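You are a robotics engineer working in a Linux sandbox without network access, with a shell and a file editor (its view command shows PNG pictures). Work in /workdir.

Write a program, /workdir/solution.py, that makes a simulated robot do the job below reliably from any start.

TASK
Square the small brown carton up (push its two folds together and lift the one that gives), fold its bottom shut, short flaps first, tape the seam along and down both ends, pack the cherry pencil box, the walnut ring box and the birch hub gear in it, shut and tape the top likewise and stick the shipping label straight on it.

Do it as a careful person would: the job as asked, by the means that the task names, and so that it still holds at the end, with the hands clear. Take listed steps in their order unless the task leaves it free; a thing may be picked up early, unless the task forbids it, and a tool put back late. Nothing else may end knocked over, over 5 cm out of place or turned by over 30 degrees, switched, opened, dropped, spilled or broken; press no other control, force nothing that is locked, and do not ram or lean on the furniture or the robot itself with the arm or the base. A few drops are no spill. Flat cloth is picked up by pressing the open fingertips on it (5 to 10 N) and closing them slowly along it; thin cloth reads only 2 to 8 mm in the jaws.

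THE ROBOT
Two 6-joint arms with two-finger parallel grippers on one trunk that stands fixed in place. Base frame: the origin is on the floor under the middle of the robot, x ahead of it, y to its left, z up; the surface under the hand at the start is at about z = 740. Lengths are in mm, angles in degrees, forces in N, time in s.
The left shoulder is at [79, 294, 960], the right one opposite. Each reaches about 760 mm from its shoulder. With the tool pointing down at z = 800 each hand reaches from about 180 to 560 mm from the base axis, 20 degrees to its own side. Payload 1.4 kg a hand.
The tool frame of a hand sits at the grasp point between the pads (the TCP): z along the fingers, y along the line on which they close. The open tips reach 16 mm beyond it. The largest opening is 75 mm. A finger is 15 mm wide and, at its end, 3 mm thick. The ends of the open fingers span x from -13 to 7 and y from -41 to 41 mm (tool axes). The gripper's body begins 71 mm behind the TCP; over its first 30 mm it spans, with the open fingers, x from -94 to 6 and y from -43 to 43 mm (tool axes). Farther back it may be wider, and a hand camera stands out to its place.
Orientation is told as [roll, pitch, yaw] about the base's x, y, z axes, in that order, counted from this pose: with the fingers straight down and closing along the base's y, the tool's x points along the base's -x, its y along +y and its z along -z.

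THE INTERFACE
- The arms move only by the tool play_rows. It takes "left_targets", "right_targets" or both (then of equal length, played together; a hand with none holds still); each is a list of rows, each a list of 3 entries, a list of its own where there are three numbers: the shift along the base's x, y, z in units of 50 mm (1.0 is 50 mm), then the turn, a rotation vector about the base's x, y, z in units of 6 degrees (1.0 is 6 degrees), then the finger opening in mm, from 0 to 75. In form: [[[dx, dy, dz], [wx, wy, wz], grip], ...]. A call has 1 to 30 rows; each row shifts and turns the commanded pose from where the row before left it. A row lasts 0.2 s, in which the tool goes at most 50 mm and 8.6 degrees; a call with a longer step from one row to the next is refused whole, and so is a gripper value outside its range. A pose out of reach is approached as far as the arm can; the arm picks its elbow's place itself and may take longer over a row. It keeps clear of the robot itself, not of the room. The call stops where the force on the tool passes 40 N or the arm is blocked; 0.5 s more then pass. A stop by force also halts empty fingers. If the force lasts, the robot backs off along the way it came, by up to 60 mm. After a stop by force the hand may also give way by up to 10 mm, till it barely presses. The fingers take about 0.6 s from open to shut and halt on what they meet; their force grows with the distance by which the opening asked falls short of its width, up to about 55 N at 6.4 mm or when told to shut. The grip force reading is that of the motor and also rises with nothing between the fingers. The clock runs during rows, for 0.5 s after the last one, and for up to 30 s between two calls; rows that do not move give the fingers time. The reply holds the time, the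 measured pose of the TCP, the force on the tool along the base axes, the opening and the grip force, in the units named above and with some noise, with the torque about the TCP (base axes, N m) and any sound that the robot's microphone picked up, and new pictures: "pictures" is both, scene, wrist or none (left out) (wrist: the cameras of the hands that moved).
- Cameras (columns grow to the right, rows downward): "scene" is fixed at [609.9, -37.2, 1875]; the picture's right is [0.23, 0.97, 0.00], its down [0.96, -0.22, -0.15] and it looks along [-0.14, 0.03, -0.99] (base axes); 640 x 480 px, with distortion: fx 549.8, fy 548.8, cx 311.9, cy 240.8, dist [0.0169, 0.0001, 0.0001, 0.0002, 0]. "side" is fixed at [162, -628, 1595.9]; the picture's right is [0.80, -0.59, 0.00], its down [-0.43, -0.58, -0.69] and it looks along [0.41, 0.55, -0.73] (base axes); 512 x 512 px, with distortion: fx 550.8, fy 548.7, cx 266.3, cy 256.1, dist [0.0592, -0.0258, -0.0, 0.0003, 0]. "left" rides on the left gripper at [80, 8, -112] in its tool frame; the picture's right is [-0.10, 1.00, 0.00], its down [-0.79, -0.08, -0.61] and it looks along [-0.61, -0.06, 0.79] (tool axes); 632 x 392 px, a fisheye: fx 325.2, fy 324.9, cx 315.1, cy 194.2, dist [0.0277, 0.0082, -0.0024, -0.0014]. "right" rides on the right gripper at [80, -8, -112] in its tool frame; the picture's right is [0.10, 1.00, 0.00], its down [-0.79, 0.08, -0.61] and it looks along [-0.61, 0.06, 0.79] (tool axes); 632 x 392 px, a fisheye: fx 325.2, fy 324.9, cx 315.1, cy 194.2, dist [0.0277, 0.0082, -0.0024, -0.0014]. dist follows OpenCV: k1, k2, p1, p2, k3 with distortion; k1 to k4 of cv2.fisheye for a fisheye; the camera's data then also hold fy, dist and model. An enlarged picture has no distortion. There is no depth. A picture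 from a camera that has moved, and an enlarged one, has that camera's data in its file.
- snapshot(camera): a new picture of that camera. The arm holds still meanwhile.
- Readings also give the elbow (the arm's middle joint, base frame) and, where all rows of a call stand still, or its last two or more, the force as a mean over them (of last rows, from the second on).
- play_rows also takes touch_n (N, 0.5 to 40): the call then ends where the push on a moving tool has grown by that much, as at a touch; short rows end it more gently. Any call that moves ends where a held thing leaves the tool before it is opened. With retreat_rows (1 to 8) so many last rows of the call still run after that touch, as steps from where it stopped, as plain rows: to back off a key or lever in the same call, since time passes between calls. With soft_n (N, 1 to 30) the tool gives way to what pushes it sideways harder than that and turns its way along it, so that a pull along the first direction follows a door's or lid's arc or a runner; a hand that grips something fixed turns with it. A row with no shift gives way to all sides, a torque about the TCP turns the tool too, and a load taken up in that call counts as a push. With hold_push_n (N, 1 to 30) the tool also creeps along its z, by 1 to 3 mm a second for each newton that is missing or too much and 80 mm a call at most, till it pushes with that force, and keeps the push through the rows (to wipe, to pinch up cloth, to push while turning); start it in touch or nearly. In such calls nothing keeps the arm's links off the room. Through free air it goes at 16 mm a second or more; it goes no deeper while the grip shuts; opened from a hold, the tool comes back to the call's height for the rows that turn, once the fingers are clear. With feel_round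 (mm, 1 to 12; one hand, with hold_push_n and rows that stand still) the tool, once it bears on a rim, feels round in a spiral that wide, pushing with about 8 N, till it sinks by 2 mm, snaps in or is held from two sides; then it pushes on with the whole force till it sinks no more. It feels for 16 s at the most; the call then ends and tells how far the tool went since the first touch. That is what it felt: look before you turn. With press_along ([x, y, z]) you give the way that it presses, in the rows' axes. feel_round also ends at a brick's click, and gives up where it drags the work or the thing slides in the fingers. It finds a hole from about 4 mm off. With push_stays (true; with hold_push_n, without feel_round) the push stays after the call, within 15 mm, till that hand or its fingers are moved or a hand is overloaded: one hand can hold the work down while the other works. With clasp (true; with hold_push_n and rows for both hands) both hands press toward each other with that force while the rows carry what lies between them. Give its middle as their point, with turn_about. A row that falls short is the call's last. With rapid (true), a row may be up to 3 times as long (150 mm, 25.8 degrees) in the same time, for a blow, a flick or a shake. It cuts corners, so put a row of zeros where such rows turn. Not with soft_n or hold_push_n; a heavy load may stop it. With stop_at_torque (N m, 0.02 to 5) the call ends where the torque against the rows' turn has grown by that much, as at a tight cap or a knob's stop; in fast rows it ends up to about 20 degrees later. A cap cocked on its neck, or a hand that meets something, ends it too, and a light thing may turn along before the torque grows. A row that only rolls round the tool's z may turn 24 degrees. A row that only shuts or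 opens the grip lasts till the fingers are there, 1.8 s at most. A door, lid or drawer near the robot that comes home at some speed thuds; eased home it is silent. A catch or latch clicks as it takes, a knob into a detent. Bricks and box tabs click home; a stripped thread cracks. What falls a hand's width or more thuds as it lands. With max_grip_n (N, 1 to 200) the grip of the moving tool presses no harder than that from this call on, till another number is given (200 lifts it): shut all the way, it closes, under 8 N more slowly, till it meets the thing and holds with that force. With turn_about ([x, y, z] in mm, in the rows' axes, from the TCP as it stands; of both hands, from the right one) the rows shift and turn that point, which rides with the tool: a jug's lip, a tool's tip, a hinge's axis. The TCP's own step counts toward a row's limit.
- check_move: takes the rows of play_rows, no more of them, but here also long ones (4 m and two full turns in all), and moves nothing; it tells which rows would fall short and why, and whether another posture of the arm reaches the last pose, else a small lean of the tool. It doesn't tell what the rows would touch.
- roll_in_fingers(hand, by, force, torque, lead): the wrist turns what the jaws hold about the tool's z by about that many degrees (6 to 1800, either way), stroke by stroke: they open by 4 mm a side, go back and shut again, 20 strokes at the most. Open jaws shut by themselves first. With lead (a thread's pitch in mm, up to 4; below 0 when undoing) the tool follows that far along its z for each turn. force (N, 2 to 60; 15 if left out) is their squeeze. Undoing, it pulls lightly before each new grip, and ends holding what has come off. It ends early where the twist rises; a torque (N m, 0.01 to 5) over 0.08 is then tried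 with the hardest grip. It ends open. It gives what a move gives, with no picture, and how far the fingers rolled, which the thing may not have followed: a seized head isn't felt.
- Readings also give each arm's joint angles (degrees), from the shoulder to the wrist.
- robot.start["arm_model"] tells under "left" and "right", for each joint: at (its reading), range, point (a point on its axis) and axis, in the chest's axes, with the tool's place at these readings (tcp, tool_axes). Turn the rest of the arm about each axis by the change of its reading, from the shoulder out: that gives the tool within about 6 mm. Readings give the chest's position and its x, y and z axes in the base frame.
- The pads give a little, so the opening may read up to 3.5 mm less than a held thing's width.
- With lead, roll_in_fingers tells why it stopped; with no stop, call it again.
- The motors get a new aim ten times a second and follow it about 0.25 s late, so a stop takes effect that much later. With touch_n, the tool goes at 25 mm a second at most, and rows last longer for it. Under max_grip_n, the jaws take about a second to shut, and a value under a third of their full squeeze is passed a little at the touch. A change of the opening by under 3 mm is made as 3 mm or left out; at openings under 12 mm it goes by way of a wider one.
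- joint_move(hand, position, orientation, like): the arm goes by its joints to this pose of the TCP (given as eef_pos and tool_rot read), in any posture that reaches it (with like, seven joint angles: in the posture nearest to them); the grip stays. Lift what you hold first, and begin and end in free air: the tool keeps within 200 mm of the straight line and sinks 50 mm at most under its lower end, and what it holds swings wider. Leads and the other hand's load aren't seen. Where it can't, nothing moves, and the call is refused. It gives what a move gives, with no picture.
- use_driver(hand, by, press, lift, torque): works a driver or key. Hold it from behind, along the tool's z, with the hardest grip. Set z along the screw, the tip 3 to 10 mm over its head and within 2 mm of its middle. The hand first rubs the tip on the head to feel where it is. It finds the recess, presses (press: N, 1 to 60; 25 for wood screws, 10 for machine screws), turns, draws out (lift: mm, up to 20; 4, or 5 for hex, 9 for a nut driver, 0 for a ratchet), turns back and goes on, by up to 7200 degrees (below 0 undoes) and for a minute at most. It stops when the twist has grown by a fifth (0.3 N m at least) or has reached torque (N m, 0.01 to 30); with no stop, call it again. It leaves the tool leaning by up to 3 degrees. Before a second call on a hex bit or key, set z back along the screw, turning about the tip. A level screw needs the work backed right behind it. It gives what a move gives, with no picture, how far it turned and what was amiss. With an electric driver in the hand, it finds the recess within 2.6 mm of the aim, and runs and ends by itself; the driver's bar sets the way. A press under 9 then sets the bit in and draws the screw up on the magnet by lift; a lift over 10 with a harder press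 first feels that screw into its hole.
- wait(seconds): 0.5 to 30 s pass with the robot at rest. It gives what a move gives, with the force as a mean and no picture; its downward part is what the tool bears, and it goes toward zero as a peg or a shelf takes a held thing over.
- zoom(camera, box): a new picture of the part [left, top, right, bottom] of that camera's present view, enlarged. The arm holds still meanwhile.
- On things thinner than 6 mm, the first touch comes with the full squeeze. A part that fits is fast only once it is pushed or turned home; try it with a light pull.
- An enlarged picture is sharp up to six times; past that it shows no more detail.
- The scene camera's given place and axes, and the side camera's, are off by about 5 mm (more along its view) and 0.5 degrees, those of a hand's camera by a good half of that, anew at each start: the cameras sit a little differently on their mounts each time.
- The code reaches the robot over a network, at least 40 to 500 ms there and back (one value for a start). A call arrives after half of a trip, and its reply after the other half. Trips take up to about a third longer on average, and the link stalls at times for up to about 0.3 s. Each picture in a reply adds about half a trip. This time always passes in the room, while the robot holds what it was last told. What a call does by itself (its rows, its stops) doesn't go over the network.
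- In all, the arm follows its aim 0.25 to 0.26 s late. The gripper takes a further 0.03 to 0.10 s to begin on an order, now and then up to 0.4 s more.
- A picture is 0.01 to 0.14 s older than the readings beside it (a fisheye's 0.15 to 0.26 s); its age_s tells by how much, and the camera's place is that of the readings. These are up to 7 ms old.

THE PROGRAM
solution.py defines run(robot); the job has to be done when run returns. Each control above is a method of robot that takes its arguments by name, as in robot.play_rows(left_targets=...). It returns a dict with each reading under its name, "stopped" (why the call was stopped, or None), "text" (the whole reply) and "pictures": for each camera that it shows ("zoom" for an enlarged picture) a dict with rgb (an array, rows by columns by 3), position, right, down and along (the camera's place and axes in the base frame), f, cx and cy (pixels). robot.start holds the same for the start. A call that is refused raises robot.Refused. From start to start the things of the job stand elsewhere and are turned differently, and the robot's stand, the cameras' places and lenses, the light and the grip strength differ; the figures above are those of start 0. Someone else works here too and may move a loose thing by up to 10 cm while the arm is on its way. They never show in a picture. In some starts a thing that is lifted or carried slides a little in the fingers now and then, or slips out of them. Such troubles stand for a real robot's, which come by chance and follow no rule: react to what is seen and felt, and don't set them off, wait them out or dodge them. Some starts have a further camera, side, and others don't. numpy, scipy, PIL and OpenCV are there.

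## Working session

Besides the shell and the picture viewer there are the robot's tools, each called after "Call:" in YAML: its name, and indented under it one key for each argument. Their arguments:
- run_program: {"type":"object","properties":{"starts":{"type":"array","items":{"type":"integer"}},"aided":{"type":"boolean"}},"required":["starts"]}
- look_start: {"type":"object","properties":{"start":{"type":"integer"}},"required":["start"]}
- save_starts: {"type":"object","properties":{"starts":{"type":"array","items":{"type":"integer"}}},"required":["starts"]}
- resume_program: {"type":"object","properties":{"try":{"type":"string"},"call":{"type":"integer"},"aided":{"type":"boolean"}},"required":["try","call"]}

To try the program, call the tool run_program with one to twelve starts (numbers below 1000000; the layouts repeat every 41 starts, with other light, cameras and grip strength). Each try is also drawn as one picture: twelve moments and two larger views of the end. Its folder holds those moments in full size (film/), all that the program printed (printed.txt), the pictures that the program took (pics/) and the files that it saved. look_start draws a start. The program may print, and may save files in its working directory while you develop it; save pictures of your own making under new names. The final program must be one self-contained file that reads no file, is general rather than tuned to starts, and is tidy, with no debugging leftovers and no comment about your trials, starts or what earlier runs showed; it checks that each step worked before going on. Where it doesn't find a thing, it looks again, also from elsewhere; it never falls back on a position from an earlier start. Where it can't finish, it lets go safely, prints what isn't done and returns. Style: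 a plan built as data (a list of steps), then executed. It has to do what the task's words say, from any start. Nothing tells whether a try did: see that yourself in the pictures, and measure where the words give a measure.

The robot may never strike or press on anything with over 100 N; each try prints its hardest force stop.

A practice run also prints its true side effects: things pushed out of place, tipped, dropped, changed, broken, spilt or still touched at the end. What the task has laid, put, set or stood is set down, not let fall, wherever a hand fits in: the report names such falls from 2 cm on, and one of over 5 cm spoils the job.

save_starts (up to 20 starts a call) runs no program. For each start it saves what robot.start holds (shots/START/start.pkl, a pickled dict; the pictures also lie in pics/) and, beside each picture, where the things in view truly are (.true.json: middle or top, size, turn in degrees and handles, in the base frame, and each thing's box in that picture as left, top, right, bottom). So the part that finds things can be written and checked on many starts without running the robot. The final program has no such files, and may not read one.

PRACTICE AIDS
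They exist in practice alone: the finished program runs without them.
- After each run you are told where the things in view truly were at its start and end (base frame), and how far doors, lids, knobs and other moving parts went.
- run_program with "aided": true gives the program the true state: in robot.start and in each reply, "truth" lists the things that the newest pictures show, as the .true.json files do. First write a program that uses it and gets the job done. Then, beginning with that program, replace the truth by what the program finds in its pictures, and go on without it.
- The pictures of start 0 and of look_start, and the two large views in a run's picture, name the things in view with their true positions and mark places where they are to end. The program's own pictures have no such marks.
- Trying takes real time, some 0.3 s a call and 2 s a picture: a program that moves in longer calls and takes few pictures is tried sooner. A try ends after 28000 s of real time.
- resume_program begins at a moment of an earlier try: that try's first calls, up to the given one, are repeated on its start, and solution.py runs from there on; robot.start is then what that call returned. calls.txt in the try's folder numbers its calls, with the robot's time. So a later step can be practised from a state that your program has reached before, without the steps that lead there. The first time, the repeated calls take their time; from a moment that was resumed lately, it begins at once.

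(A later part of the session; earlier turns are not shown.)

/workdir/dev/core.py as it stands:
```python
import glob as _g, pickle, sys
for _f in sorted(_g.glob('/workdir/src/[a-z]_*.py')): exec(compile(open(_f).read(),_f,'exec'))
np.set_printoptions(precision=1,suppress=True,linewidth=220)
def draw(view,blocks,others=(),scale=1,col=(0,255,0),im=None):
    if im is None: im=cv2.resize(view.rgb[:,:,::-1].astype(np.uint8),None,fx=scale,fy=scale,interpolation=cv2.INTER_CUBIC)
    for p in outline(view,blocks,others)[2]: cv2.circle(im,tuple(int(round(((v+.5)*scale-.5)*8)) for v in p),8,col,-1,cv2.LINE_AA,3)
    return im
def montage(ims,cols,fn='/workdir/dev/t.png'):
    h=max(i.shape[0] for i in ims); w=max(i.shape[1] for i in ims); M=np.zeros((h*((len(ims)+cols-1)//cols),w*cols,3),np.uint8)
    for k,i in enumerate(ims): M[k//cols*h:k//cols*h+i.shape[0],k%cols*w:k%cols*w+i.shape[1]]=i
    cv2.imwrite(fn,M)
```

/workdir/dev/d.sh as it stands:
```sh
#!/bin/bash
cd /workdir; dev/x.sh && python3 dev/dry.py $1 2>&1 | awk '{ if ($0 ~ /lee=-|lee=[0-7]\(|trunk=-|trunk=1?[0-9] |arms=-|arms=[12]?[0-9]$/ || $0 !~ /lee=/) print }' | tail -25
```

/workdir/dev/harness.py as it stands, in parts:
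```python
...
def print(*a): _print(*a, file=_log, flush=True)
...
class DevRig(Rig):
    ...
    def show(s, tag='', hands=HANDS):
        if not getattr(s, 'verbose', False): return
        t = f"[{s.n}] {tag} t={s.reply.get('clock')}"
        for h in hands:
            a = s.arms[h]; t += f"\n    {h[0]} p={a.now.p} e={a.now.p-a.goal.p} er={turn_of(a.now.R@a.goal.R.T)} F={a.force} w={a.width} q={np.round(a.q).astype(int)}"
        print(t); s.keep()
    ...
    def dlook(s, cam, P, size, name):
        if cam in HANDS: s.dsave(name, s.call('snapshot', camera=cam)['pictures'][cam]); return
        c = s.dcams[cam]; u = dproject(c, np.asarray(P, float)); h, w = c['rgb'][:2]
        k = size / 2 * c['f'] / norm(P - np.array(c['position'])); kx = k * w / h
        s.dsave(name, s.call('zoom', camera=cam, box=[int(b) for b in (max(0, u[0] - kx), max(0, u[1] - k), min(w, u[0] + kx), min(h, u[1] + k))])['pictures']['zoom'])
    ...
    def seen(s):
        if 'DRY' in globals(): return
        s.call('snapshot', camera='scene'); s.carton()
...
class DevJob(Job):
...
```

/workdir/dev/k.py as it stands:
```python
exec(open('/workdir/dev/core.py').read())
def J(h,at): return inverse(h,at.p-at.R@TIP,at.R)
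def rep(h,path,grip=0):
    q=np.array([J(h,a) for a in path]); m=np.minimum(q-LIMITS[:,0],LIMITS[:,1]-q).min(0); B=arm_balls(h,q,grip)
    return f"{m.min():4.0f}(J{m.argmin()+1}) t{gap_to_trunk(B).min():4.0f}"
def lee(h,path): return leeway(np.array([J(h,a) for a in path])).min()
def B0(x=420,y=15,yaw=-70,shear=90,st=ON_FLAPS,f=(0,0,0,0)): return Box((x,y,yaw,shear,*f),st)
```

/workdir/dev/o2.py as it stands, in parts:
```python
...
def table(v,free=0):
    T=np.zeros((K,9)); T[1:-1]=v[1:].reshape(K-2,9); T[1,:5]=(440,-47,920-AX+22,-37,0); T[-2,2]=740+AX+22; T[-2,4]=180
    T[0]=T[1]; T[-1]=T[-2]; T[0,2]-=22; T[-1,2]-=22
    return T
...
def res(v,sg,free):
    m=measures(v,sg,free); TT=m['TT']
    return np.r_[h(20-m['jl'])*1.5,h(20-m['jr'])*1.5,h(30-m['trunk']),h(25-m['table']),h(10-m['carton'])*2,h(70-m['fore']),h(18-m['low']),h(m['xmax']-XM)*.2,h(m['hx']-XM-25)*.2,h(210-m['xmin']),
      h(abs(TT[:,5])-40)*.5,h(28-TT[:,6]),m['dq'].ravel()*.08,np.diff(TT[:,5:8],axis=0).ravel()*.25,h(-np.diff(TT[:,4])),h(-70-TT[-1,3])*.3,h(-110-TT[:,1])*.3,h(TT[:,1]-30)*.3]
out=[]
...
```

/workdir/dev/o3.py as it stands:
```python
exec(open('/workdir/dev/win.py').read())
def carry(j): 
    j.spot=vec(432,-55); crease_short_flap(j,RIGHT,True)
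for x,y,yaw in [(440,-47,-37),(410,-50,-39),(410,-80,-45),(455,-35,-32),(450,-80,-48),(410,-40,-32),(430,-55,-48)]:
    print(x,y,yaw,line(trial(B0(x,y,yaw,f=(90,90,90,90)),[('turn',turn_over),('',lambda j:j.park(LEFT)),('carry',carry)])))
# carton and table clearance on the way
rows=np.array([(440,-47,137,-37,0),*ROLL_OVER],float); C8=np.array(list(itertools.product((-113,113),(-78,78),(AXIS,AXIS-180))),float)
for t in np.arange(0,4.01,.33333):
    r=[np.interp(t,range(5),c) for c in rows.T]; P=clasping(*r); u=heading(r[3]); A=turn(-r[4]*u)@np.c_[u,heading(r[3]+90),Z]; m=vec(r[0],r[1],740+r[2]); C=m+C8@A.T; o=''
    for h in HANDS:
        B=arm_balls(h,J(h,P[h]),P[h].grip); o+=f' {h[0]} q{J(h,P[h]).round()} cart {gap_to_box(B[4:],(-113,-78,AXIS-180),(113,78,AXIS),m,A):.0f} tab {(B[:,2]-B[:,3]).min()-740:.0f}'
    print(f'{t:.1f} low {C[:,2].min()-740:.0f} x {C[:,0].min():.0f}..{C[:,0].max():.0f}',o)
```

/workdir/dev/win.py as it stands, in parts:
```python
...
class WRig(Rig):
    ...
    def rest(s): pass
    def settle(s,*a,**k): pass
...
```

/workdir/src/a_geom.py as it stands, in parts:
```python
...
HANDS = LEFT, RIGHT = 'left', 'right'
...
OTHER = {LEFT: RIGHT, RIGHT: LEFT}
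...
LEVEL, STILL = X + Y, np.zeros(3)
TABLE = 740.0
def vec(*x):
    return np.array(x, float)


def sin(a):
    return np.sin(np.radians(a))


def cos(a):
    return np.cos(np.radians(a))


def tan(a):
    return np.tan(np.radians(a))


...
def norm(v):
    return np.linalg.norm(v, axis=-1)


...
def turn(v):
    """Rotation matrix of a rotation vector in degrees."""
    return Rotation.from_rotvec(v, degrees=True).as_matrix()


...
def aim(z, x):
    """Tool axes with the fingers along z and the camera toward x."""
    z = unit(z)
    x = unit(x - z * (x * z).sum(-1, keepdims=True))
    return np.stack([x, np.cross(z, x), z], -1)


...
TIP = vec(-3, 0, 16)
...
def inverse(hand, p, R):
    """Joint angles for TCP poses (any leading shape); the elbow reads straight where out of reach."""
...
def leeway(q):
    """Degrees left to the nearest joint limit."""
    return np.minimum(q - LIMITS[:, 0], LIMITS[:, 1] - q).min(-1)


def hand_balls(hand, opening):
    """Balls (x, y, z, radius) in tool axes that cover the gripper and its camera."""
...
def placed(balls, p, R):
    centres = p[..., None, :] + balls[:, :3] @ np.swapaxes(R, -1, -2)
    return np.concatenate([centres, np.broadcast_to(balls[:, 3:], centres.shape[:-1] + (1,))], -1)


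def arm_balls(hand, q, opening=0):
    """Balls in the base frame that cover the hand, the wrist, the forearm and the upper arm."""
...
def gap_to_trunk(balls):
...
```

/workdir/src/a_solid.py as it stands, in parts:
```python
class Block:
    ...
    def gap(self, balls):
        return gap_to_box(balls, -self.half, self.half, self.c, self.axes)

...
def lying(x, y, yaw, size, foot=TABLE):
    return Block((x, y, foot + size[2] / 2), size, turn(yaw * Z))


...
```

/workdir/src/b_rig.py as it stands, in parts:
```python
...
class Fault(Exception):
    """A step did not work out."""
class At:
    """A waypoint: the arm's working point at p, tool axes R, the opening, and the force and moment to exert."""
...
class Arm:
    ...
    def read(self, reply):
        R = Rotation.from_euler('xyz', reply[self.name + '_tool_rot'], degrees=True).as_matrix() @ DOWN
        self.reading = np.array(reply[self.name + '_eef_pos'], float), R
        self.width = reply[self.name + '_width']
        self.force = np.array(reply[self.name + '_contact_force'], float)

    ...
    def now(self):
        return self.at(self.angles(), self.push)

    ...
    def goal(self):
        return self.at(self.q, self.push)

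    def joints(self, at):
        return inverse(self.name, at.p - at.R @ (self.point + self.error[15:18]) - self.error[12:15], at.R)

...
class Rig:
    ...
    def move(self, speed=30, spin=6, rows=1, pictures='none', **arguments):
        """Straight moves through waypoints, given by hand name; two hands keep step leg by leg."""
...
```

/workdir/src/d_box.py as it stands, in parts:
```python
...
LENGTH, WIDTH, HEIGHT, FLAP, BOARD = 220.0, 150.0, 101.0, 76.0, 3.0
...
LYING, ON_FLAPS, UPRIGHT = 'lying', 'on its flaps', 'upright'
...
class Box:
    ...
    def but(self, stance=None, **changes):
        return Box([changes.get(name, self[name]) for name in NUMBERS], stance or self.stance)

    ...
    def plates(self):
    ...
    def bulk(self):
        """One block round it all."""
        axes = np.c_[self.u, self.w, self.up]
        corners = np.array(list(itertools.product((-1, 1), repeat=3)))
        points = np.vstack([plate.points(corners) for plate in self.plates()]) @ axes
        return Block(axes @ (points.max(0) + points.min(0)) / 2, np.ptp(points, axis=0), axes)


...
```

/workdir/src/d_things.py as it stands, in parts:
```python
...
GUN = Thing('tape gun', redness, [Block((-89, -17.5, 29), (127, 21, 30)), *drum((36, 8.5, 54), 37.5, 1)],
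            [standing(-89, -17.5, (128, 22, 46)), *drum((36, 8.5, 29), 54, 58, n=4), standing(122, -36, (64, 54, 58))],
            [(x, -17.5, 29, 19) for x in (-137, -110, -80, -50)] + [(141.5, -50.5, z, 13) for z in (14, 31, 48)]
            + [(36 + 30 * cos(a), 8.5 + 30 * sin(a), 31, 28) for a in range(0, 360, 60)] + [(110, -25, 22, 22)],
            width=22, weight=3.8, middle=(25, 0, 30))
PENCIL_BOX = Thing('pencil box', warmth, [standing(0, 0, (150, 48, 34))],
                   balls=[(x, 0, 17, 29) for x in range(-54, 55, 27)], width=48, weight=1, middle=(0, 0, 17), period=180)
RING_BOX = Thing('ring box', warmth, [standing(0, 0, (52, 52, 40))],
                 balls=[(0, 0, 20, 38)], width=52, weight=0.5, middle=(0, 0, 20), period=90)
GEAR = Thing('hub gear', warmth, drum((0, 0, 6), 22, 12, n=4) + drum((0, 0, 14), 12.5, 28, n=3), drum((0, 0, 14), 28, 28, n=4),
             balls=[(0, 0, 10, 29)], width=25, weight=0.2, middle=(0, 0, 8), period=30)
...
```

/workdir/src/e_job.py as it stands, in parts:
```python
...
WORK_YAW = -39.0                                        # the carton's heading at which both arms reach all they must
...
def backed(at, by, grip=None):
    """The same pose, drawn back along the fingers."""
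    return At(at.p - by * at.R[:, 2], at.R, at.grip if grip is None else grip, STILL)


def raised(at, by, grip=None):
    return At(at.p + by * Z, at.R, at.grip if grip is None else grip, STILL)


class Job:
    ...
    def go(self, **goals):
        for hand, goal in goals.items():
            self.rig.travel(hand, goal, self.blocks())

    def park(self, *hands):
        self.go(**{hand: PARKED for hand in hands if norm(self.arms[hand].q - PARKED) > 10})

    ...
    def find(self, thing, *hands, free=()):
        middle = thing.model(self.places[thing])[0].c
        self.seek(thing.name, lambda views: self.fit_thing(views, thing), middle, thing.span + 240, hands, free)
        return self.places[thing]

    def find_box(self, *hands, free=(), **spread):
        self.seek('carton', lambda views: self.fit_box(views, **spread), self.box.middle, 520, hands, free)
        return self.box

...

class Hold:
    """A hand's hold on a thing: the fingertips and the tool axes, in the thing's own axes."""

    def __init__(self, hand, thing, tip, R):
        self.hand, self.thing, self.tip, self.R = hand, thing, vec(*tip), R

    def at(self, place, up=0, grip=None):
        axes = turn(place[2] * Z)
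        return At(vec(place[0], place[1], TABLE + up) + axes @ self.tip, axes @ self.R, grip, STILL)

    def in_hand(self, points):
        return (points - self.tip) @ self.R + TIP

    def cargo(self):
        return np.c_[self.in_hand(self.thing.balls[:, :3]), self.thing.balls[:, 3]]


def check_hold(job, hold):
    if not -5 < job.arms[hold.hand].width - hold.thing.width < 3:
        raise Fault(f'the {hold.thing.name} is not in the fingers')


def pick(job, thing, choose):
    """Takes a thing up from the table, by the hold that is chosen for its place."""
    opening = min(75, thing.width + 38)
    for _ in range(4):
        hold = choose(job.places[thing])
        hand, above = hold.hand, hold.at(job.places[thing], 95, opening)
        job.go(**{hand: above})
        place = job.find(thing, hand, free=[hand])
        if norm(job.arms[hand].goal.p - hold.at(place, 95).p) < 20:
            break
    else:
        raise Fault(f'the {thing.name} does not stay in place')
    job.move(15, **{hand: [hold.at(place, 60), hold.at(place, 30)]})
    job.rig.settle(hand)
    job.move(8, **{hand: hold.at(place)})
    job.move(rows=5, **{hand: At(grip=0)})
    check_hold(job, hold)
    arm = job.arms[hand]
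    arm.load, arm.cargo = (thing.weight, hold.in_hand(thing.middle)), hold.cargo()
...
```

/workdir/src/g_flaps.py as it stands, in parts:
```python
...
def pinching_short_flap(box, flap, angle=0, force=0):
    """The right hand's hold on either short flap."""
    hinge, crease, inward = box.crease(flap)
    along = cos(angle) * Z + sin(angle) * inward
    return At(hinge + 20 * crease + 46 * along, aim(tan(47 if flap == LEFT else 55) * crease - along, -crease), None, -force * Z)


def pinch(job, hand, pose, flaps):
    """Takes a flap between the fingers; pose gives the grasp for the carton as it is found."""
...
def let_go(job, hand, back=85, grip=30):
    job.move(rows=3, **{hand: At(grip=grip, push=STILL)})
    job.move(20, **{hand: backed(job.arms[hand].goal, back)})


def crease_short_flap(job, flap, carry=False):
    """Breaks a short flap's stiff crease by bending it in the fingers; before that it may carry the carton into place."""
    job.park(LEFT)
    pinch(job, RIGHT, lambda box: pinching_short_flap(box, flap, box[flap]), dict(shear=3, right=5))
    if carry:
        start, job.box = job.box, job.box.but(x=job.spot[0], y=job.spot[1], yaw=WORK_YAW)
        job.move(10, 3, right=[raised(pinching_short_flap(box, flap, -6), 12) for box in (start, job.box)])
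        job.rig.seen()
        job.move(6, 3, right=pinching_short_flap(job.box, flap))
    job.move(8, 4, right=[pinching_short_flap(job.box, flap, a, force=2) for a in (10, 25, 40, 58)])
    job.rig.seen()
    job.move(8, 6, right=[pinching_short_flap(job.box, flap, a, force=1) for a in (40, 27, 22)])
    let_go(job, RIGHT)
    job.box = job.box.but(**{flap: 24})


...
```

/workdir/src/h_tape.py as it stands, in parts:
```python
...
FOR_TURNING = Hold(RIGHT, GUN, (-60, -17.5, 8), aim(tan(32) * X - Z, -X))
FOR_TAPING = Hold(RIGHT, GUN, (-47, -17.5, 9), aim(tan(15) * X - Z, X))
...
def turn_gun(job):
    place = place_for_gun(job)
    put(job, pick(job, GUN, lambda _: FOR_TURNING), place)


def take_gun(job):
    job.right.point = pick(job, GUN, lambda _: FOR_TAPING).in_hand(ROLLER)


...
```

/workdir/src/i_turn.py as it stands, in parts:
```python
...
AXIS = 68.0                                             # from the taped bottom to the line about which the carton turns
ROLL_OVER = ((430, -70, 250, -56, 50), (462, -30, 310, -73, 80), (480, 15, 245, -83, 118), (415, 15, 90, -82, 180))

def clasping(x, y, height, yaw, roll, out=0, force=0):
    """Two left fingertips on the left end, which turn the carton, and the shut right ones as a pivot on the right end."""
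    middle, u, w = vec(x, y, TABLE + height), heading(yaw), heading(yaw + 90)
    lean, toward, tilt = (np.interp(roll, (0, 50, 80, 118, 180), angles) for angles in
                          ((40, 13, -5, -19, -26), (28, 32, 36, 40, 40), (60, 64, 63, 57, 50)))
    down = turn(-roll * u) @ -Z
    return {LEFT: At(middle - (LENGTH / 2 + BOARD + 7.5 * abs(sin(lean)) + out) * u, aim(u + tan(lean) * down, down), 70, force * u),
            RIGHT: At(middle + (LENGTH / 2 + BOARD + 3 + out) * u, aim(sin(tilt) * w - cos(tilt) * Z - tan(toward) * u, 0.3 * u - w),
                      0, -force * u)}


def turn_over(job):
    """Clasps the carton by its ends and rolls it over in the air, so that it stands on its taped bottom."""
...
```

View /workdir/dev/t.png

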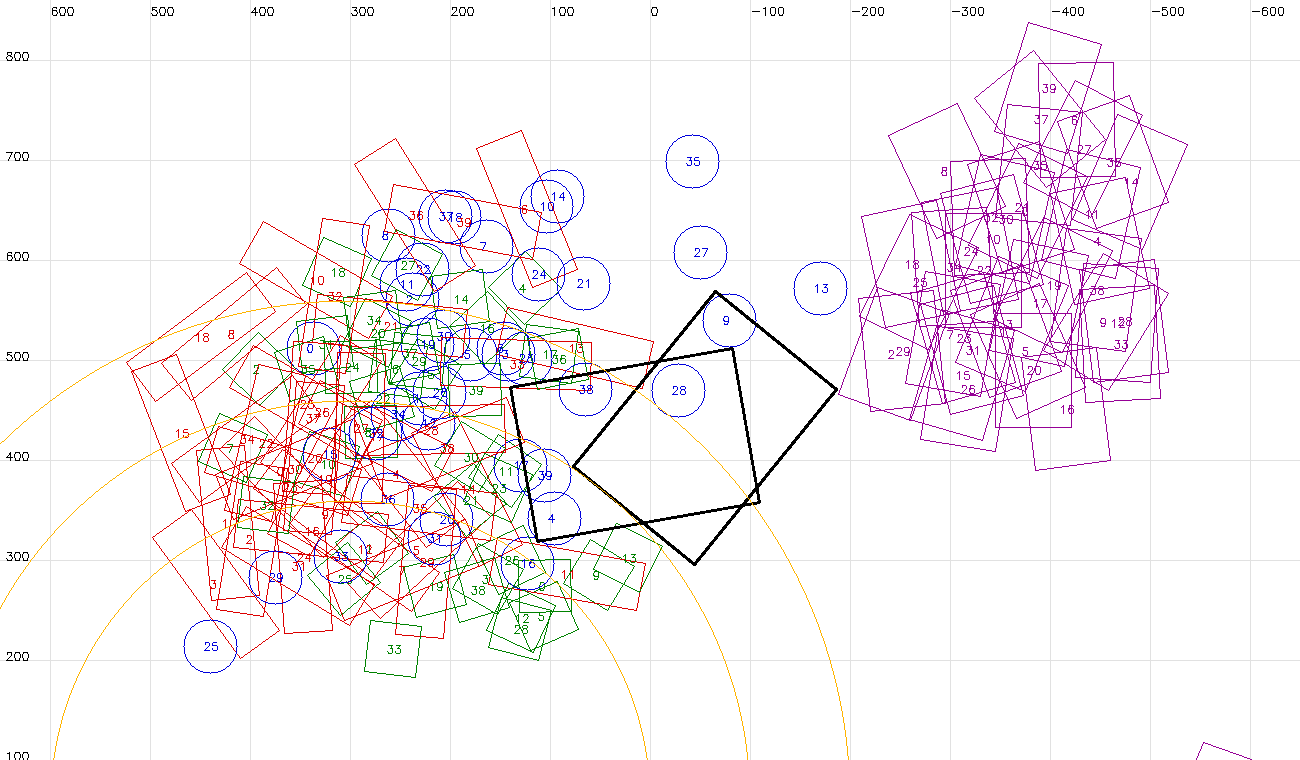

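```bash
cd /workdir; sed -i "s/h(25-m\['table'\]),h(10-m\['carton'\])/h((56,85)-m['table']),h(10-m['carton'])/; s/h(abs(TT\[:,5\])-40)/h(abs(TT[:,5])-50)/; s/h(-70-TT\[-1,3\])\*.3/h(-70-TT[-1,3])*.3,(TT[0,5]-40),(TT[-1,:2]-(415,10))*.2/" dev/o2.py; export OMP_NUM_THREADS=1; (timeout 500 python3 dev/o2.py 3 3 560 > dev/o1a.txt &  timeout 500 python3 dev/o2.py 4 3 580 > dev/o1b.txt; wait); cat dev/o1a.txt dev/o1b.txt
```

```text
400 0 | 344 0 | 403 0 | 
344 -1 psi 0
[[ 440.  -47.  852.  -37.    0.   40.   27.   67.  -86.]
 [ 440.  -47.  874.  -37.    0.   40.   27.   67.  -86.]
 [ 450. -101.  905.  -53.   38.   20.   31.   52.  -94.]
 [ 474. -107. 1011.  -81.   71.   -5.   38.   36.  -60.]
 [ 497.  -11.  900.  -89.  126.  -25.   40.   15.  -57.]
 [ 415.   16.  830.  -85.  180.  -43.   28.  -10. -161.]
 [ 415.   16.  808.  -85.  180.  -43.   28.  -10. -161.]]
{'jl': [126.0, 79.0, 31.0, 21.0, 25.0, 20.0], 'jr': [142.0, 65.0, 57.0, 30.0, 20.0, 42.0], 'trunk': [43.0, 66.0], 'table': [56.0, 67.0], 'carton': [15.0, 10.0], 'fore': 268.0, 'low': 16.0} 577.0 592.0
371 0 | 317 -16 | 329 0 | 
317 -1 psi -16
[[ 440.  -47.  852.  -37.    0.   40.   28.   52. -103.]
 [ 440.  -47.  874.  -37.    0.   40.   28.   52. -103.]
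 [ 466. -110.  946.  -58.   32.   14.   29.   39. -113.]
 [ 495. -105.  985.  -82.   55.   -7.   32.   27. -100.]
 [ 545.  -12.  906.  -93.  104.  -32.   35.   14.  -93.]
 [ 419.   19.  830.  -86.  180.  -50.   28.  -10. -161.]
 [ 419.   19.  808.  -86.  180.  -50.   28.  -10. -161.]]
{'jl': [135.0, 74.0, 31.0, 20.0, 27.0, 20.0], 'jr': [143.0, 60.0, 38.0, 25.0, 32.0, 42.0], 'trunk': [45.0, 70.0], 'table': [56.0, 67.0], 'carton': [15.0, 10.0], 'fore': 274.0, 'low': 16.0} 580.0 610.0
```

```bash
cd /workdir; sed -i 's/((40, 13, -5, -19, -26), (28, 32, 36, 40, 40), (60, 64, 63, 57, 50))/((40, 13, -7, -24, -43), (28, 32, 36, 38, 34), (60, 60, 52, 42, 32))/; s/(480, 15, 245, -83, 118), (415, 15, 90, -82, 180)/(480, 5, 235, -85, 118), (415, 15, 90, -85, 180)/' src/i_turn.py; python3 dev/o3.py | cut -c1-150 | sed -n '1,3p;8,20p'
```

```text
440 -47 -37 turn  19l6 t32 f99 h99 | carry  28r4 t57 f99 h99
410 -50 -39 turn  19l6 t13 f99 h99 | carry  28r4 t57 f99 h99
410 -80 -45 turn  19l6 t30 f99 h99 | carry  28r4 t57 f99 h99
0.0 low 25 x 303..577  l q[ 47.   1. 139. -10.  97.   6.] cart 15 tab 135 r q[  4.  48.  73.  40.  28. -38.] cart 5 tab 106
0.3 low 45 x 281..584  l q[ 35.  -4. 144. -19.  75.  10.] cart 23 tab 147 r q[  2.  39.  82.  36.  28. -30.] cart 6 tab 144
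0.7 low 76 x 264..585  l q[ 26.  -4. 145. -29.  56.  22.] cart 27 tab 163 r q[ -0.  30.  88.  33.  29. -22.] cart 7 tab 183
1.0 low 118 x 254..578  l q[ 21.   0. 145. -44.  46.  42.] cart 29 tab 189 r q[ -2.  22.  92.  33.  30. -14.] cart 9 tab 222
1.3 low 146 x 267..580  l q[ 15.   5. 143. -53.  38.  56.] cart 31 tab 207 r q[-1. 19. 92. 32. 35. -6.] cart 10 tab 248
1.7 low 178 x 286..578  l q[ 10.   9. 139. -59.  33.  70.] cart 31 tab 233 r q[ 1. 16. 91. 32. 39.  1.] cart 11 tab 273
2.0 low 214 x 311..572  l q[  7.  11. 134. -58.  30.  82.] cart 33 tab 249 r q[ 3. 14. 89. 33. 44.  7.] cart 11 tab 299
2.3 low 204 x 330..563  l q[  4.  17. 134. -60.  30.  92.] cart 33 tab 223 r q[ 5. 14. 94. 28. 48. 11.] cart 11 tab 280
2.7 low 167 x 329..577  l q[  2.  20. 133. -53.  29.  96.] cart 34 tab 193 r q[ 7. 14. 99. 23. 52. 14.] cart 12 tab 256
3.0 low 134 x 335..586  l q[ -0.  22. 128. -37.  28.  95.] cart 34 tab 168 r q[ 10.  15. 103.  18.  55.  18.] cart 12 tab 231
3.3 low 84 x 316..571  l q[  0.  21. 131. -19.  34.  97.] cart 33 tab 128 r q[ 12.  15. 112.  11.  58.  16.] cart 10 tab 183
3.7 low 47 x 315..543  l q[  1.  23. 129.   1.  39.  98.] cart 31 tab 100 r q[ 14.  16. 120.   4.  60.  14.] cart 9 tab 135
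4.0 low 22 x 327..503  l q[  1.  31. 121.  21.  43.  99.] cart 29 tab 78 r q[ 16.  20. 126.  -3.  62.  13.] cart 7 tab 87
```

```bash
cd /workdir; cat > dev/p1.py <<'EOF'
exec(open('/workdir/dev/k.py').read())
box=B0(432,-55,-39,st=UPRIGHT); A=np.c_[box.u,box.w,Z]
def gaps(u,w,h,lean,tilt,op):
    R=turn(tilt*box.u)@A@aim(tan(lean)*X-Z,-X); o=[]
    for up in np.arange(0,190,10):
        at=At(box.middle*LEVEL+u*box.u+w*box.w+(747+h+up)*Z,R); q=J(LEFT,at); B=arm_balls(LEFT,q,op)
        o.append([min(p.gap(B) for p in box.plates()[2*k:2*k+2]) for k in range(4)]+[leeway(q)])
    return np.min(o,0).round()
for nm,h,op,ws in (('pencil',17,56,(25,36)),('ring',22,60,(-22,-32)),('gear',15,33,(-15,-25))):
    for lean in (-20,0,15,35,42):
        for w in ws:
            best=max(((gaps(u,w,h,lean,t,op),u,t) for u in range(-60,85,4) for t in np.sign(w)*np.array((0,6,12,18))),key=lambda g:g[0][:2].min()+g[0][2:4].min()-abs(g[2])*.2)
            print(nm,'lean',lean,'w',w,'u',best[1],'tilt',best[2],best[0])
EOF
python3 dev/p1.py
```

```text
pencil lean -20 w 25 u 36 tilt 12 [ 95. 232. 119. 108. -91.]
pencil lean -20 w 36 u 36 tilt 12 [ 95. 229. 121. 106. -92.]
pencil lean 0 w 25 u 84 tilt 18 [ 10. 166.  72.  24. -77.]
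pencil lean 0 w 36 u 84 tilt 18 [  6. 161.  77.  22. -76.]
pencil lean 15 w 25 u 36 tilt 12 [  6.   8.  26.   7. -24.]
pencil lean 15 w 36 u -52 tilt 18 [ 2. 70. 16.  4. 18.]
pencil lean 35 w 25 u 72 tilt 12 [12. 12. 23.  8. 21.]
pencil lean 35 w 36 u 72 tilt 18 [12. 12. 16.  2. 22.]
pencil lean 42 w 25 u 80 tilt 12 [14. 16. 24.  7. 38.]
pencil lean 42 w 36 u 80 tilt 18 [14. 16. 18.  2. 39.]
ring lean -20 w -22 u 40 tilt 0 [ 97. 246. 119. 112. -91.]
ring lean -20 w -32 u 40 tilt 0 [ 97. 248. 120. 114. -91.]
ring lean 0 w -22 u 84 tilt 0 [ 15. 170.  39.  43. -77.]
ring lean 0 w -32 u 84 tilt 0 [ 17. 172.  35.  50. -77.]
ring lean 15 w -22 u 76 tilt -18 [  8.   7.  16.  16. -37.]
ring lean 15 w -32 u 76 tilt -18 [  8.   7.   7.  26. -37.]
ring lean 35 w -22 u 72 tilt -12 [12. 12.  9. 22. 22.]
ring lean 35 w -32 u 72 tilt -18 [12. 12.  5. 13. 25.]
ring lean 42 w -22 u 80 tilt -12 [14. 16.  8. 22. 39.]
ring lean 42 w -32 u 80 tilt -18 [14. 16.  4. 14. 41.]
gear lean -20 w -15 u 40 tilt 0 [ 95. 239. 120. 109. -91.]
gear lean -20 w -25 u 40 tilt 0 [ 96. 241. 120. 112. -92.]
gear lean 0 w -15 u 84 tilt 0 [  8. 162.  53.  48. -75.]
gear lean 0 w -25 u 84 tilt 0 [ 10. 165.  47.  55. -75.]
gear lean 15 w -15 u 72 tilt -6 [  6.   8.  27.  31. -36.]
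gear lean 15 w -25 u 76 tilt -12 [  7.   8.  22.  29. -37.]
gear lean 35 w -15 u 72 tilt -6 [12. 12. 24. 32. 22.]
gear lean 35 w -25 u 72 tilt -12 [12. 12. 19. 23. 24.]
gear lean 42 w -15 u 80 tilt -6 [14. 16. 23. 30. 39.]
gear lean 42 w -25 u 80 tilt -12 [14. 16. 19. 22. 41.]
```

```bash
cd /workdir; cat > dev/p1.py <<'EOF'
exec(open('/workdir/dev/k.py').read())
def gaps(box,u,w,h,lean,tilt,op):
    A=np.c_[box.u,box.w,Z]; R=turn(tilt*box.u)@A@aim(tan(lean)*X-Z,-X)
    p=box.middle*LEVEL+u*box.u+w*box.w+(747+h+np.arange(0,191,10))[:,None]*Z; q=inverse(LEFT,p-R@TIP,R+0*p[...,None]); B=placed(hand_balls(LEFT,op),p-R@TIP,R+0*p[...,None])
    B=np.concatenate([B,arm_balls(LEFT,q,op)[:,-9:]],1)
    return np.array([min(pl.gap(B).min() for pl in box.plates()[2*k:2*k+2]) for k in range(4)]+[leeway(q).min()]).round()
for place in ((415,15,-85),(400,35,-85)):
  box=B0(*place,st=UPRIGHT); print(place)
  for nm,h,op,ws in (('pencil',17,56,(-34,34)),('ring',22,60,(-30,30)),('gear',15,33,(-25,25))):
    for w in ws:
        o=f'{nm} w {w}'
        for lean in (-20,0,15,35):
            best=max(((gaps(box,u,w,h,lean,t,op),u,t) for u in range(-60,85,4) for t in np.sign(w)*np.array((6,12,18))),key=lambda g:g[0][:2].min()+min(g[0][2:4].min(),12)+min(g[0][4],15)*.3-abs(g[2])*.1)
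            o+=f' | L{lean} u{best[1]} t{best[2]} {best[0].astype(int)}'
        print(o)
EOF
python3 dev/p1.py
```

```text
(415, 15, -85)
pencil w -34 | L-20 u52 t-18 [ 70 -12   4  33 -83] | L0 u-60 t-6 [ 0 44 -6  3 -3] | L15 u36 t-6 [ 6 10 -6 16  2] | L35 u72 t-12 [12 12 -1  2 25]
pencil w 34 | L-20 u-16 t18 [ 38 -18  17   4 -28] | L0 u-60 t18 [ 0 49 14  6 22] | L15 u36 t18 [ 6 10 14  6 28] | L35 u72 t18 [12 12  7  4 52]
ring w -30 | L-20 u52 t-18 [ 70 -12   6  29 -85] | L0 u-60 t-6 [ 0 46 -4  2 -5] | L15 u36 t-6 [ 6 10 -4 17 -2] | L35 u72 t-12 [12 12  1  4 23]
ring w 30 | L-20 u-16 t18 [ 38 -17  13   6 -28] | L0 u0 t18 [ 2  2 12  8 10] | L15 u36 t18 [ 6 10 13  8 27] | L35 u72 t18 [12 12  8  7 51]
gear w -25 | L-20 u52 t-6 [ 80 -12  14  45 -70] | L0 u-60 t-6 [ 0 44 14 -6 -4] | L15 u36 t-6 [ 6 10 14  8 -1] | L35 u72 t-6 [12 12 14 13 31]
gear w 25 | L-20 u52 t18 [ 85 -12  26  24 -48] | L0 u-60 t12 [ 0 48 24  8 15] | L15 u36 t12 [ 6 10 25 20 20] | L35 u72 t12 [12 12 17 19 46]
(400, 35, -85)
pencil w -34 | L-20 u52 t-18 [ 67 -12   4  33 -73] | L0 u-60 t-6 [ 0 45 -6  3  1] | L15 u36 t-6 [ 6 10 -6 16  8] | L35 u72 t-12 [12 12 -1  1 28]
pencil w 34 | L-20 u-16 t18 [ 38 -18  17   4 -19] | L0 u-60 t18 [ 0 50 14  6 25] | L15 u36 t18 [ 6 10 14  6 32] | L35 u72 t18 [12 12  7  4 54]
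ring w -30 | L-20 u52 t-18 [ 66 -12   6  29 -75] | L0 u-60 t-6 [ 0 46 -4  1  0] | L15 u36 t-6 [ 6 10 -4 16  6] | L35 u72 t-12 [12 12  1  3 26]
ring w 30 | L-20 u-16 t18 [ 38 -17  13   6 -20] | L0 u0 t18 [ 2  3 12  8 16] | L15 u36 t18 [ 6 10 13  8 31] | L35 u72 t18 [12 12  8  7 54]
gear w -25 | L-20 u52 t-6 [ 77 -12  14  45 -60] | L0 u-60 t-6 [ 0 45 14 -7  1] | L15 u36 t-6 [ 6 10 14  7  7] | L35 u72 t-6 [12 12 14 12 34]
gear w 25 | L-20 u52 t18 [ 82 -12  26  24 -39] | L0 u-60 t12 [ 0 49 24  7 18] | L15 u36 t12 [ 6 10 25 20 25] | L35 u72 t12 [12 12 17 19 48]
```

```bash
cd /workdir; python3 - <<'EOF'
s=open('src/e_job.py').read()
a=s.index('class Hold:')
s=s[:a]+'''class Hold:
    """A hand's hold on a thing: the fingertips and the tool axes, in the thing's own axes."""

    def __init__(self, hand, thing, tip, R):
        self.hand, self.thing, self.tip, self.R = hand, thing, vec(*tip), R
        self.opening = min(75, thing.width + 30)

    def at(self, place, up=0, back=0, grip=None):
        axes = turn(place[2] * Z)
        return backed(At(vec(place[0], place[1], TABLE + up) + axes @ self.tip, axes @ self.R), back, grip)

    def in_hand(self, points):
        return (points - self.tip) @ self.R + TIP

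    def cargo(self):
        return np.c_[self.in_hand(self.thing.balls[:, :3]), self.thing.balls[:, 3]]

    def ease(self, job, place, blocks):
        """How much the arm has to spare, in its joints and all round, when it takes the thing there."""
        q = np.array([job.arms[self.hand].joints(self.at(place, *offset)) for offset in ((0, 0), (25, 70))])
        if leeway(q).min() < 9:
            return leeway(q).min() - 9
        balls = arm_balls(self.hand, q, self.opening)
        room = [block.gap(balls).min() for block in blocks] + [(balls[:, 4:, 2] - balls[:, 4:, 3]).min() - TABLE + 8]
        return min(leeway(q).min() - 9, gap_to_trunk(balls).min() - 15, 2 * min(room) - 10)


def easiest(job, holds):
    """Of these holds on a thing, the easiest and the thing's place as it counts for that hold; None if none will do."""
    thing, blocks = holds[0].thing, job.blocks(holds[0].thing)
    ways = [(hold, job.places[thing] + (0, 0, a)) for hold in holds for a in range(0, 360, thing.period)]
    ease = [min(hold.ease(job, place, blocks), 25) for hold, place in ways]
    return ways[np.argmax(ease)] if max(ease) >= 0 else None


def check_hold(job, hold):
    if not -5 < job.arms[hold.hand].width - hold.thing.width < 3:
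        raise Fault(f'the {hold.thing.name} is not in the fingers')


def pick(job, *holds):
    """Takes a thing up from the table by one of these holds."""
    thing = holds[0].thing
    for _ in range(4):
        if not (way := easiest(job, holds)):
            raise Fault(f'the {thing.name} is out of reach')
        hold, job.places[thing] = way
        hand, arm = hold.hand, job.arms[hold.hand]
        job.go(**{hand: hold.at(job.places[thing], 25, 70, hold.opening)})
        place = job.find(thing, hand, free=[hand])
        if norm(arm.goal.p - hold.at(place, 25, 70).p) < 20:
            break
    else:
        raise Fault(f'the {thing.name} does not stay in place')
    job.move(15, **{hand: [hold.at(place, 25, 40), hold.at(place, 25, 10)]})
    job.rig.settle(hand)
    job.move(8, **{hand: hold.at(place)})
    job.move(rows=5, **{hand: At(grip=0)})
    job.rig.show('grip', [hand])
    check_hold(job, hold)
    arm.load, arm.cargo = (thing.weight, hold.in_hand(thing.middle)), hold.cargo()
    del job.places[thing]
    job.move(15, **{hand: [hold.at(place, 30), hold.at(place, 50, 60)]})
    check_hold(job, hold)
    return hold


def release(job, hold, by):
    arm = job.arms[hold.hand]
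    check_hold(job, hold)
    arm.load = arm.cargo = None
    job.move(rows=2, **{hold.hand: At(push=-1 * Z)})
    job.move(rows=4, **{hold.hand: At(grip=min(75, hold.thing.width + by), push=STILL)})


def put(job, hold, place):
    """Sets what is held down on the table."""
    hand = hold.hand
    job.arms[hand].point = TIP
    job.go(**{hand: hold.at(place, 50, 60)})
    job.move(15, **{hand: [hold.at(place, 30), hold.at(place, 15)]})
    job.move(5, **{hand: hold.at(place)})
    release(job, hold, 30)
    job.move(20, **{hand: hold.at(place, 25, 70)})
    job.places[hold.thing] = np.array(place, float)
'''
open('src/e_job.py','w').write(s)
s=open('src/h_tape.py').read()
s=s.replace("pick(job, GUN, lambda _: FOR_TURNING)","pick(job, FOR_TURNING)").replace("pick(job, GUN, lambda _: FOR_TAPING)","pick(job, FOR_TAPING)")
open('src/h_tape.py','w').write(s)
s=open('src/g_flaps.py').read()
a=s.index('def crease_short_flap'); b=s.index("    job.move(8, 4, right=[pinching_short_flap(job.box, flap, a, force=2)")
s=s[:a]+'''def take_short_flap(job, flap):
    """Pinches a short flap and carries the carton by it to its place of work."""
    job.park(LEFT)
    pinch(job, RIGHT, lambda box: pinching_short_flap(box, flap, box[flap]), dict(shear=3, right=5))
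    start, job.box = job.box, job.box.but(x=job.spot[0], y=job.spot[1], yaw=WORK_YAW)
    lift = (start.stance == ON_FLAPS) * 6
    job.move(10, 3, right=[raised(pinching_short_flap(box, flap, -lift), 2 * lift + 1) for box in (start, job.box)])
    job.rig.seen()
    job.move(6, 3, right=pinching_short_flap(job.box, flap))


def shift_box(job):
    take_short_flap(job, RIGHT)
    let_go(job, RIGHT)
    job.find_box(RIGHT, free=[RIGHT], shear=3, right=5)


def crease_short_flap(job, flap):
    """Breaks a short flap's stiff crease by bending it in the fingers."""
    take_short_flap(job, flap)
'''+s[b:]
open('src/g_flaps.py','w').write(s)
EOF
cat > src/j_pack.py <<'EOF'

# ----------------------------------------------------------------------------- packing

def across(hand, thing, lean, x=0):
    """A hold across a thing, the fingers leaning along it."""
    return Hold(hand, thing, (x, 0, GRIP_HEIGHT[thing] + 7 * sin(lean)), aim(tan(lean) * X - Z, -X))


GRIP_HEIGHT = {PENCIL_BOX: 13, RING_BOX: 17, GEAR: 15}
PACKING = {GEAR: (across(LEFT, GEAR, 5), (12, 28), 15),                 # the hold, the fingertips' place in the carton, their tilt
           RING_BOX: (across(LEFT, RING_BOX, 35), (73, 33), 18),
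           PENCIL_BOX: (across(LEFT, PENCIL_BOX, 35, 45), (72, -26), -12)}
FLOOR = TABLE + 2.5 * BOARD


def lies_ready(job, thing, place, blocks):
    """Whether the thing is out of the carton's way there, and the left hand can take it for packing."""
    balls = placed(thing.balls, vec(place[0], place[1], TABLE), turn(place[2] * Z))
    return min(block.gap(balls) for block in job.reserved()) > 0 and any(
        PACKING[thing][0].ease(job, place + (0, 0, a), blocks) > 3 for a in range(0, 360, thing.period))


def lay_ready(job, thing):
    """Moves a thing, if need be from one hand to the other, to where it lies ready."""
    holds = {hand: [across(hand, thing, lean, x) for lean in (0, 20, 35, 48) for x in (0, -40, 40) if abs(x) < thing.span / 3]
             for hand in HANDS}
    for _ in range(3):
        blocks, start = job.blocks(thing), job.places[thing]
        if lies_ready(job, thing, start, blocks):
            return
        hand = LEFT if easiest(job, holds[LEFT]) else RIGHT
        job.park(OTHER[hand])
        hold = pick(job, *holds[hand])
        places = [vec(x, y, a) for x in range(240, 660, 20) for y in range(-100, 480, 20) for a in range(-90, 91, 30)]
        for place in sorted(places, key=lambda p: norm((p - (420, 330, 0)) * (1, 1, 0.3))):
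            balls = placed(thing.balls, vec(place[0], place[1], TABLE), turn(place[2] * Z))
            if (job.bare(balls) and hold.ease(job, place, blocks) > 0 and min(block.gap(balls) for block in blocks) > 35
                    and (hand == RIGHT or lies_ready(job, thing, place, blocks))):
                break
        else:
            place = start
        put(job, hold, place)
    raise Fault(f'there is no good place for the {thing.name}')


def pack(job, thing):
    """Sets a thing down in the carton; the hand leans so that it and its camera pass between the flaps."""
    hold, place, tilt = PACKING[thing]
    half = thing.bulk[0].half[1] if thing is not GEAR else 27

    def inside(up):
        box = job.box
        height = FLOOR + hold.tip[2] * cos(tilt) + half * abs(sin(tilt)) + up
        return At(box.at(*place) * LEVEL + height * Z, turn(tilt * box.u) @ hold.at((0, 0, box.yaw)).R, None, STILL)

    lay_ready(job, thing)
    pick(job, hold)
    job.go(left=inside(195))
    check_hold(job, hold)
    job.find_box(LEFT, shear=2)
    job.move(15, left=inside(150))
    for up in (110, 55):
        job.rig.settle(LEFT)
        job.move(8, left=inside(up)); job.rig.show(f'in {up}', [LEFT]); job.rig.seen()
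    job.move(6, left=inside(1)); job.rig.show('down', [LEFT]); job.rig.seen(); job.rig.dlook('side', job.box.at(), 330, 'in')
    job.rig.rest()
    if job.left.now.p[2] > inside(14).p[2]:
        raise Fault(f'the {thing.name} does not reach the bottom of the carton')
    release(job, hold, 10)
    job.move(10, left=inside(185)); job.rig.seen()
EOF
cat >> dev/harness.py <<'EOF'
DevJob.reserved = lambda s: [lying(415, 15, -85, (320, 250, 100)), lying(432, -55, -39, (330, 250, 100))]
DevJob.bare = lambda s, balls: balls[:, 0].min() > 280 and balls[:, 1].max() < 460
EOF
cat > dev/e.py <<'EOF'
def exp(robot):
    j = DevJob(robot,('064_start22',248)); b=j.rig; j.sk=False
    turn_over(j); print('TURNED',b.n); j.park(RIGHT); b.verbose=True; j.sk=True
    b.dlook('scene',vec(591,228,750),120,'gear')
    for t in PACKING:
        pack(j,t); print('PACKED',t.name,b.n)
    j.park(LEFT); b.dlook('scene',j.box.at(),300,'all')
EOF
sed -n 1,20p dev/dry.py; dev/d.sh
```

```text
import sys,os,pickle,builtins
os.makedirs('/tmp/dry',exist_ok=True); os.chdir('/tmp/dry')
G={'__name__':'dry','DRY':True}; exec(compile(open('/workdir/solution.py').read(),'solution.py','exec'),G); globals().update({k:v for k,v in G.items() if k not in('print','__name__')})
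G['print']=lambda *a: None; G['DRY']=True
class Fake:
    start=pickle.load(open(f'/workdir/shots/{sys.argv[1] if len(sys.argv)>1 else 22}/start.pkl','rb')); Refused=RuntimeError
def play(s,paths,pictures='none',**kw):
    fr=[f for f in traceback.extract_stack() if f.filename=='solution.py']; fr=fr[min(1,len(fr)-1)] if fr[min(1,len(fr)-1)].name not in ('move','go','park','travel','glide') else fr[0]; o=f"{fr.name}:{fr.lineno} "; B={}
    for h in HANDS:
        a=s.arms[h]; path=paths.get(h,[a.goal]); q=np.array([a.joints(at) for at in path]); B[h]=arm_balls(h,q,path[-1].grip); q0=q-a.error[:6]
        if h in paths:
            m=np.minimum(q0-LIMITS[:,0],LIMITS[:,1]-q0).min(0); o+=f"{h[0]} n={len(q)} lee={m.min():.0f}(J{m.argmin()+1}) trunk={gap_to_trunk(B[h]).min():.0f} table={(B[h][...,2]-B[h][...,3]).min()-740:.0f} dq={np.abs(np.diff(np.vstack([a.q,q]),axis=0)).max():.0f} | "
            for at in path: a.sent=a.command(at)
            a.reading=forward(h,a.q-a.error[:6]-a.error[6:12]-a.give)[:2]; a.width=max(a.grip,2.6); G["check_hold"]=lambda *a:None
    print(o+f"arms={gap_between(B[LEFT],B[RIGHT]).min():.0f}"); return {'stopped':None,'text':''}
D=G['DevRig']; D.play=play; D.dlook=lambda *a:None; D.carton=lambda *a:None; D.keep=lambda s:None
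L0=G['exp'].__code__.co_firstlineno-1
G['exp'](Fake())
turn_over:1455 l n=5 lee=27(J3) trunk=18 table=112 dq=3 | r n=5 lee=27(J5) trunk=76 table=81 dq=3 | arms=269
```

Call:
resume_program:
  try: "064_start22"
  call: 248
  aided: true

```text
start 22: the program ran to its end; ended at 501 s after 54 calls; force stops 0; side effects: none; picture: runs/070_start22/film.png
truly, at the start (base frame, mm): small brown carton middle [445.0, 52.0, 742.0], turned -90.0 degrees; cherry pencil box middle [417.0, 385.0, 757.0], turned -13.0 degrees; small brown carton inside top [400.0, 52.0, 818.0], turned -90.0 degrees; walnut ring box middle [461.0, 268.0, 760.0], turned 17.0 degrees; birch hub gear middle [591.0, 228.0, 754.0], turned -50.0 degrees; shipping label middle [590.0, -333.0, 815.0], turned -90.0 degrees; small brown carton back bottom flap middle [356.0, -98.0, 751.0], turned to 0.0 degrees (shut 90.0, open 0.0); small brown carton right bottom flap middle [360.0, -133.0, 744.0], turned to -0.0 degrees (shut 90.0, open 0.0); small brown carton front bottom flap middle [356.0, 52.0, 742.0], turned to 0.0 degrees (shut 90.0, open 0.0); small brown carton back wall middle [445.0, -98.0, 751.0], turned to 178.0 degrees (shut 90.0, open 0.0); small brown carton left bottom flap middle [360.0, 87.0, 748.0], turned to 0.0 degrees (shut 90.0, open 0.0); small brown carton right wall middle [445.0, -133.0, 744.0], turned to 2.0 degrees (shut 90.0, open 0.0); small brown carton left wall middle [445.0, 87.0, 748.0], turned to 2.0 degrees (shut 90.0, open 0.0); small brown carton back top flap middle [534.0, -98.0, 751.0], turned to 0.0 degrees (shut 90.0, open 0.0); small brown carton right top flap middle [530.0, -133.0, 744.0], turned to -0.0 degrees (shut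 90.0, open 0.0); small brown carton front top flap middle [534.0, 52.0, 742.0], turned to 0.0 degrees (shut 90.0, open 0.0)
truly, at the end (base frame, mm): small brown carton middle [486.0, 19.0, 792.0], turned -87.0 degrees; cherry pencil box middle [417.0, 385.0, 757.0], turned -13.0 degrees; small brown carton inside top [409.0, 15.0, 748.0], turned -87.0 degrees; walnut ring box middle [461.0, 268.0, 760.0], turned 17.0 degrees; birch hub gear middle [591.0, 228.0, 754.0], turned -50.0 degrees; shipping label middle [590.0, -333.0, 815.0], turned -90.0 degrees; small brown carton left top flap middle [403.0, 124.0, 877.0], turned to -0.5 degrees (shut 90.0, open 0.0); small brown carton left wall middle [403.0, 123.0, 792.0], turned to 87.5 degrees (shut 90.0, open 0.0); small brown carton left bottom flap middle [407.0, 85.0, 746.0], turned to 89.9 degrees (shut 90.0, open 0.0); small brown carton front top flap middle [486.0, 19.0, 881.0], turned to 0.4 degrees (shut 90.0, open 0.0); small brown carton right top flap middle [415.0, -99.0, 877.0], turned to 0.9 degrees (shut 90.0, open 0.0); small brown carton front bottom flap middle [448.0, 17.0, 742.0], turned to 90.2 degrees (shut 90.0, open 0.0); red tape gun middle [428.0, -465.0, 769.0], turned 33.0 degrees; small brown carton back bottom flap middle [371.0, 7.0, 742.0], turned to 90.1 degrees (shut 90.0, open 0.0); small brown carton back top flap middle [334.0, 5.0, 881.0], turned to 1.0 degrees (shut 90.0, open 0.0); carton leaflet middle [814.0, 7.0, 873.0], turned -90.0 degrees
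truly, parts that move: small brown carton back bottom flap turns from 90 (shut) to 0 (open) degrees: 0 at the start, 0 to 90.3 on the way, 90.1 at the end; small brown carton right bottom flap turns from 90 (shut) to 0 (open) degrees: -0 at the start, -0 to 90 on the way, 89.8 at the end; small brown carton front bottom flap turns from 90 (shut) to 0 (open) degrees: 0 at the start, 0 to 90.2 on the way, 90.2 at the end; small brown carton back wall turns from 90 (shut) to 0 (open) degrees: 178 at the start, 92.4 to 178 on the way, 92.5 at the end; small brown carton left bottom flap turns from 90 (shut) to 0 (open) degrees: 0 at the start, 0 to 90 on the way, 89.9 at the end; small brown carton right wall turns from 90 (shut) to 0 (open) degrees: 2 at the start, 2 to 87.6 on the way, 87.5 at the end; small brown carton left wall turns from 90 (shut) to 0 (open) degrees: 2 at the start, 2 to 87.6 on the way, 87.5 at the end; small brown carton back top flap turns from 90 (shut) to 0 (open) degrees: 0 at the start, 0 to 1 on the way, 1 at the end
```

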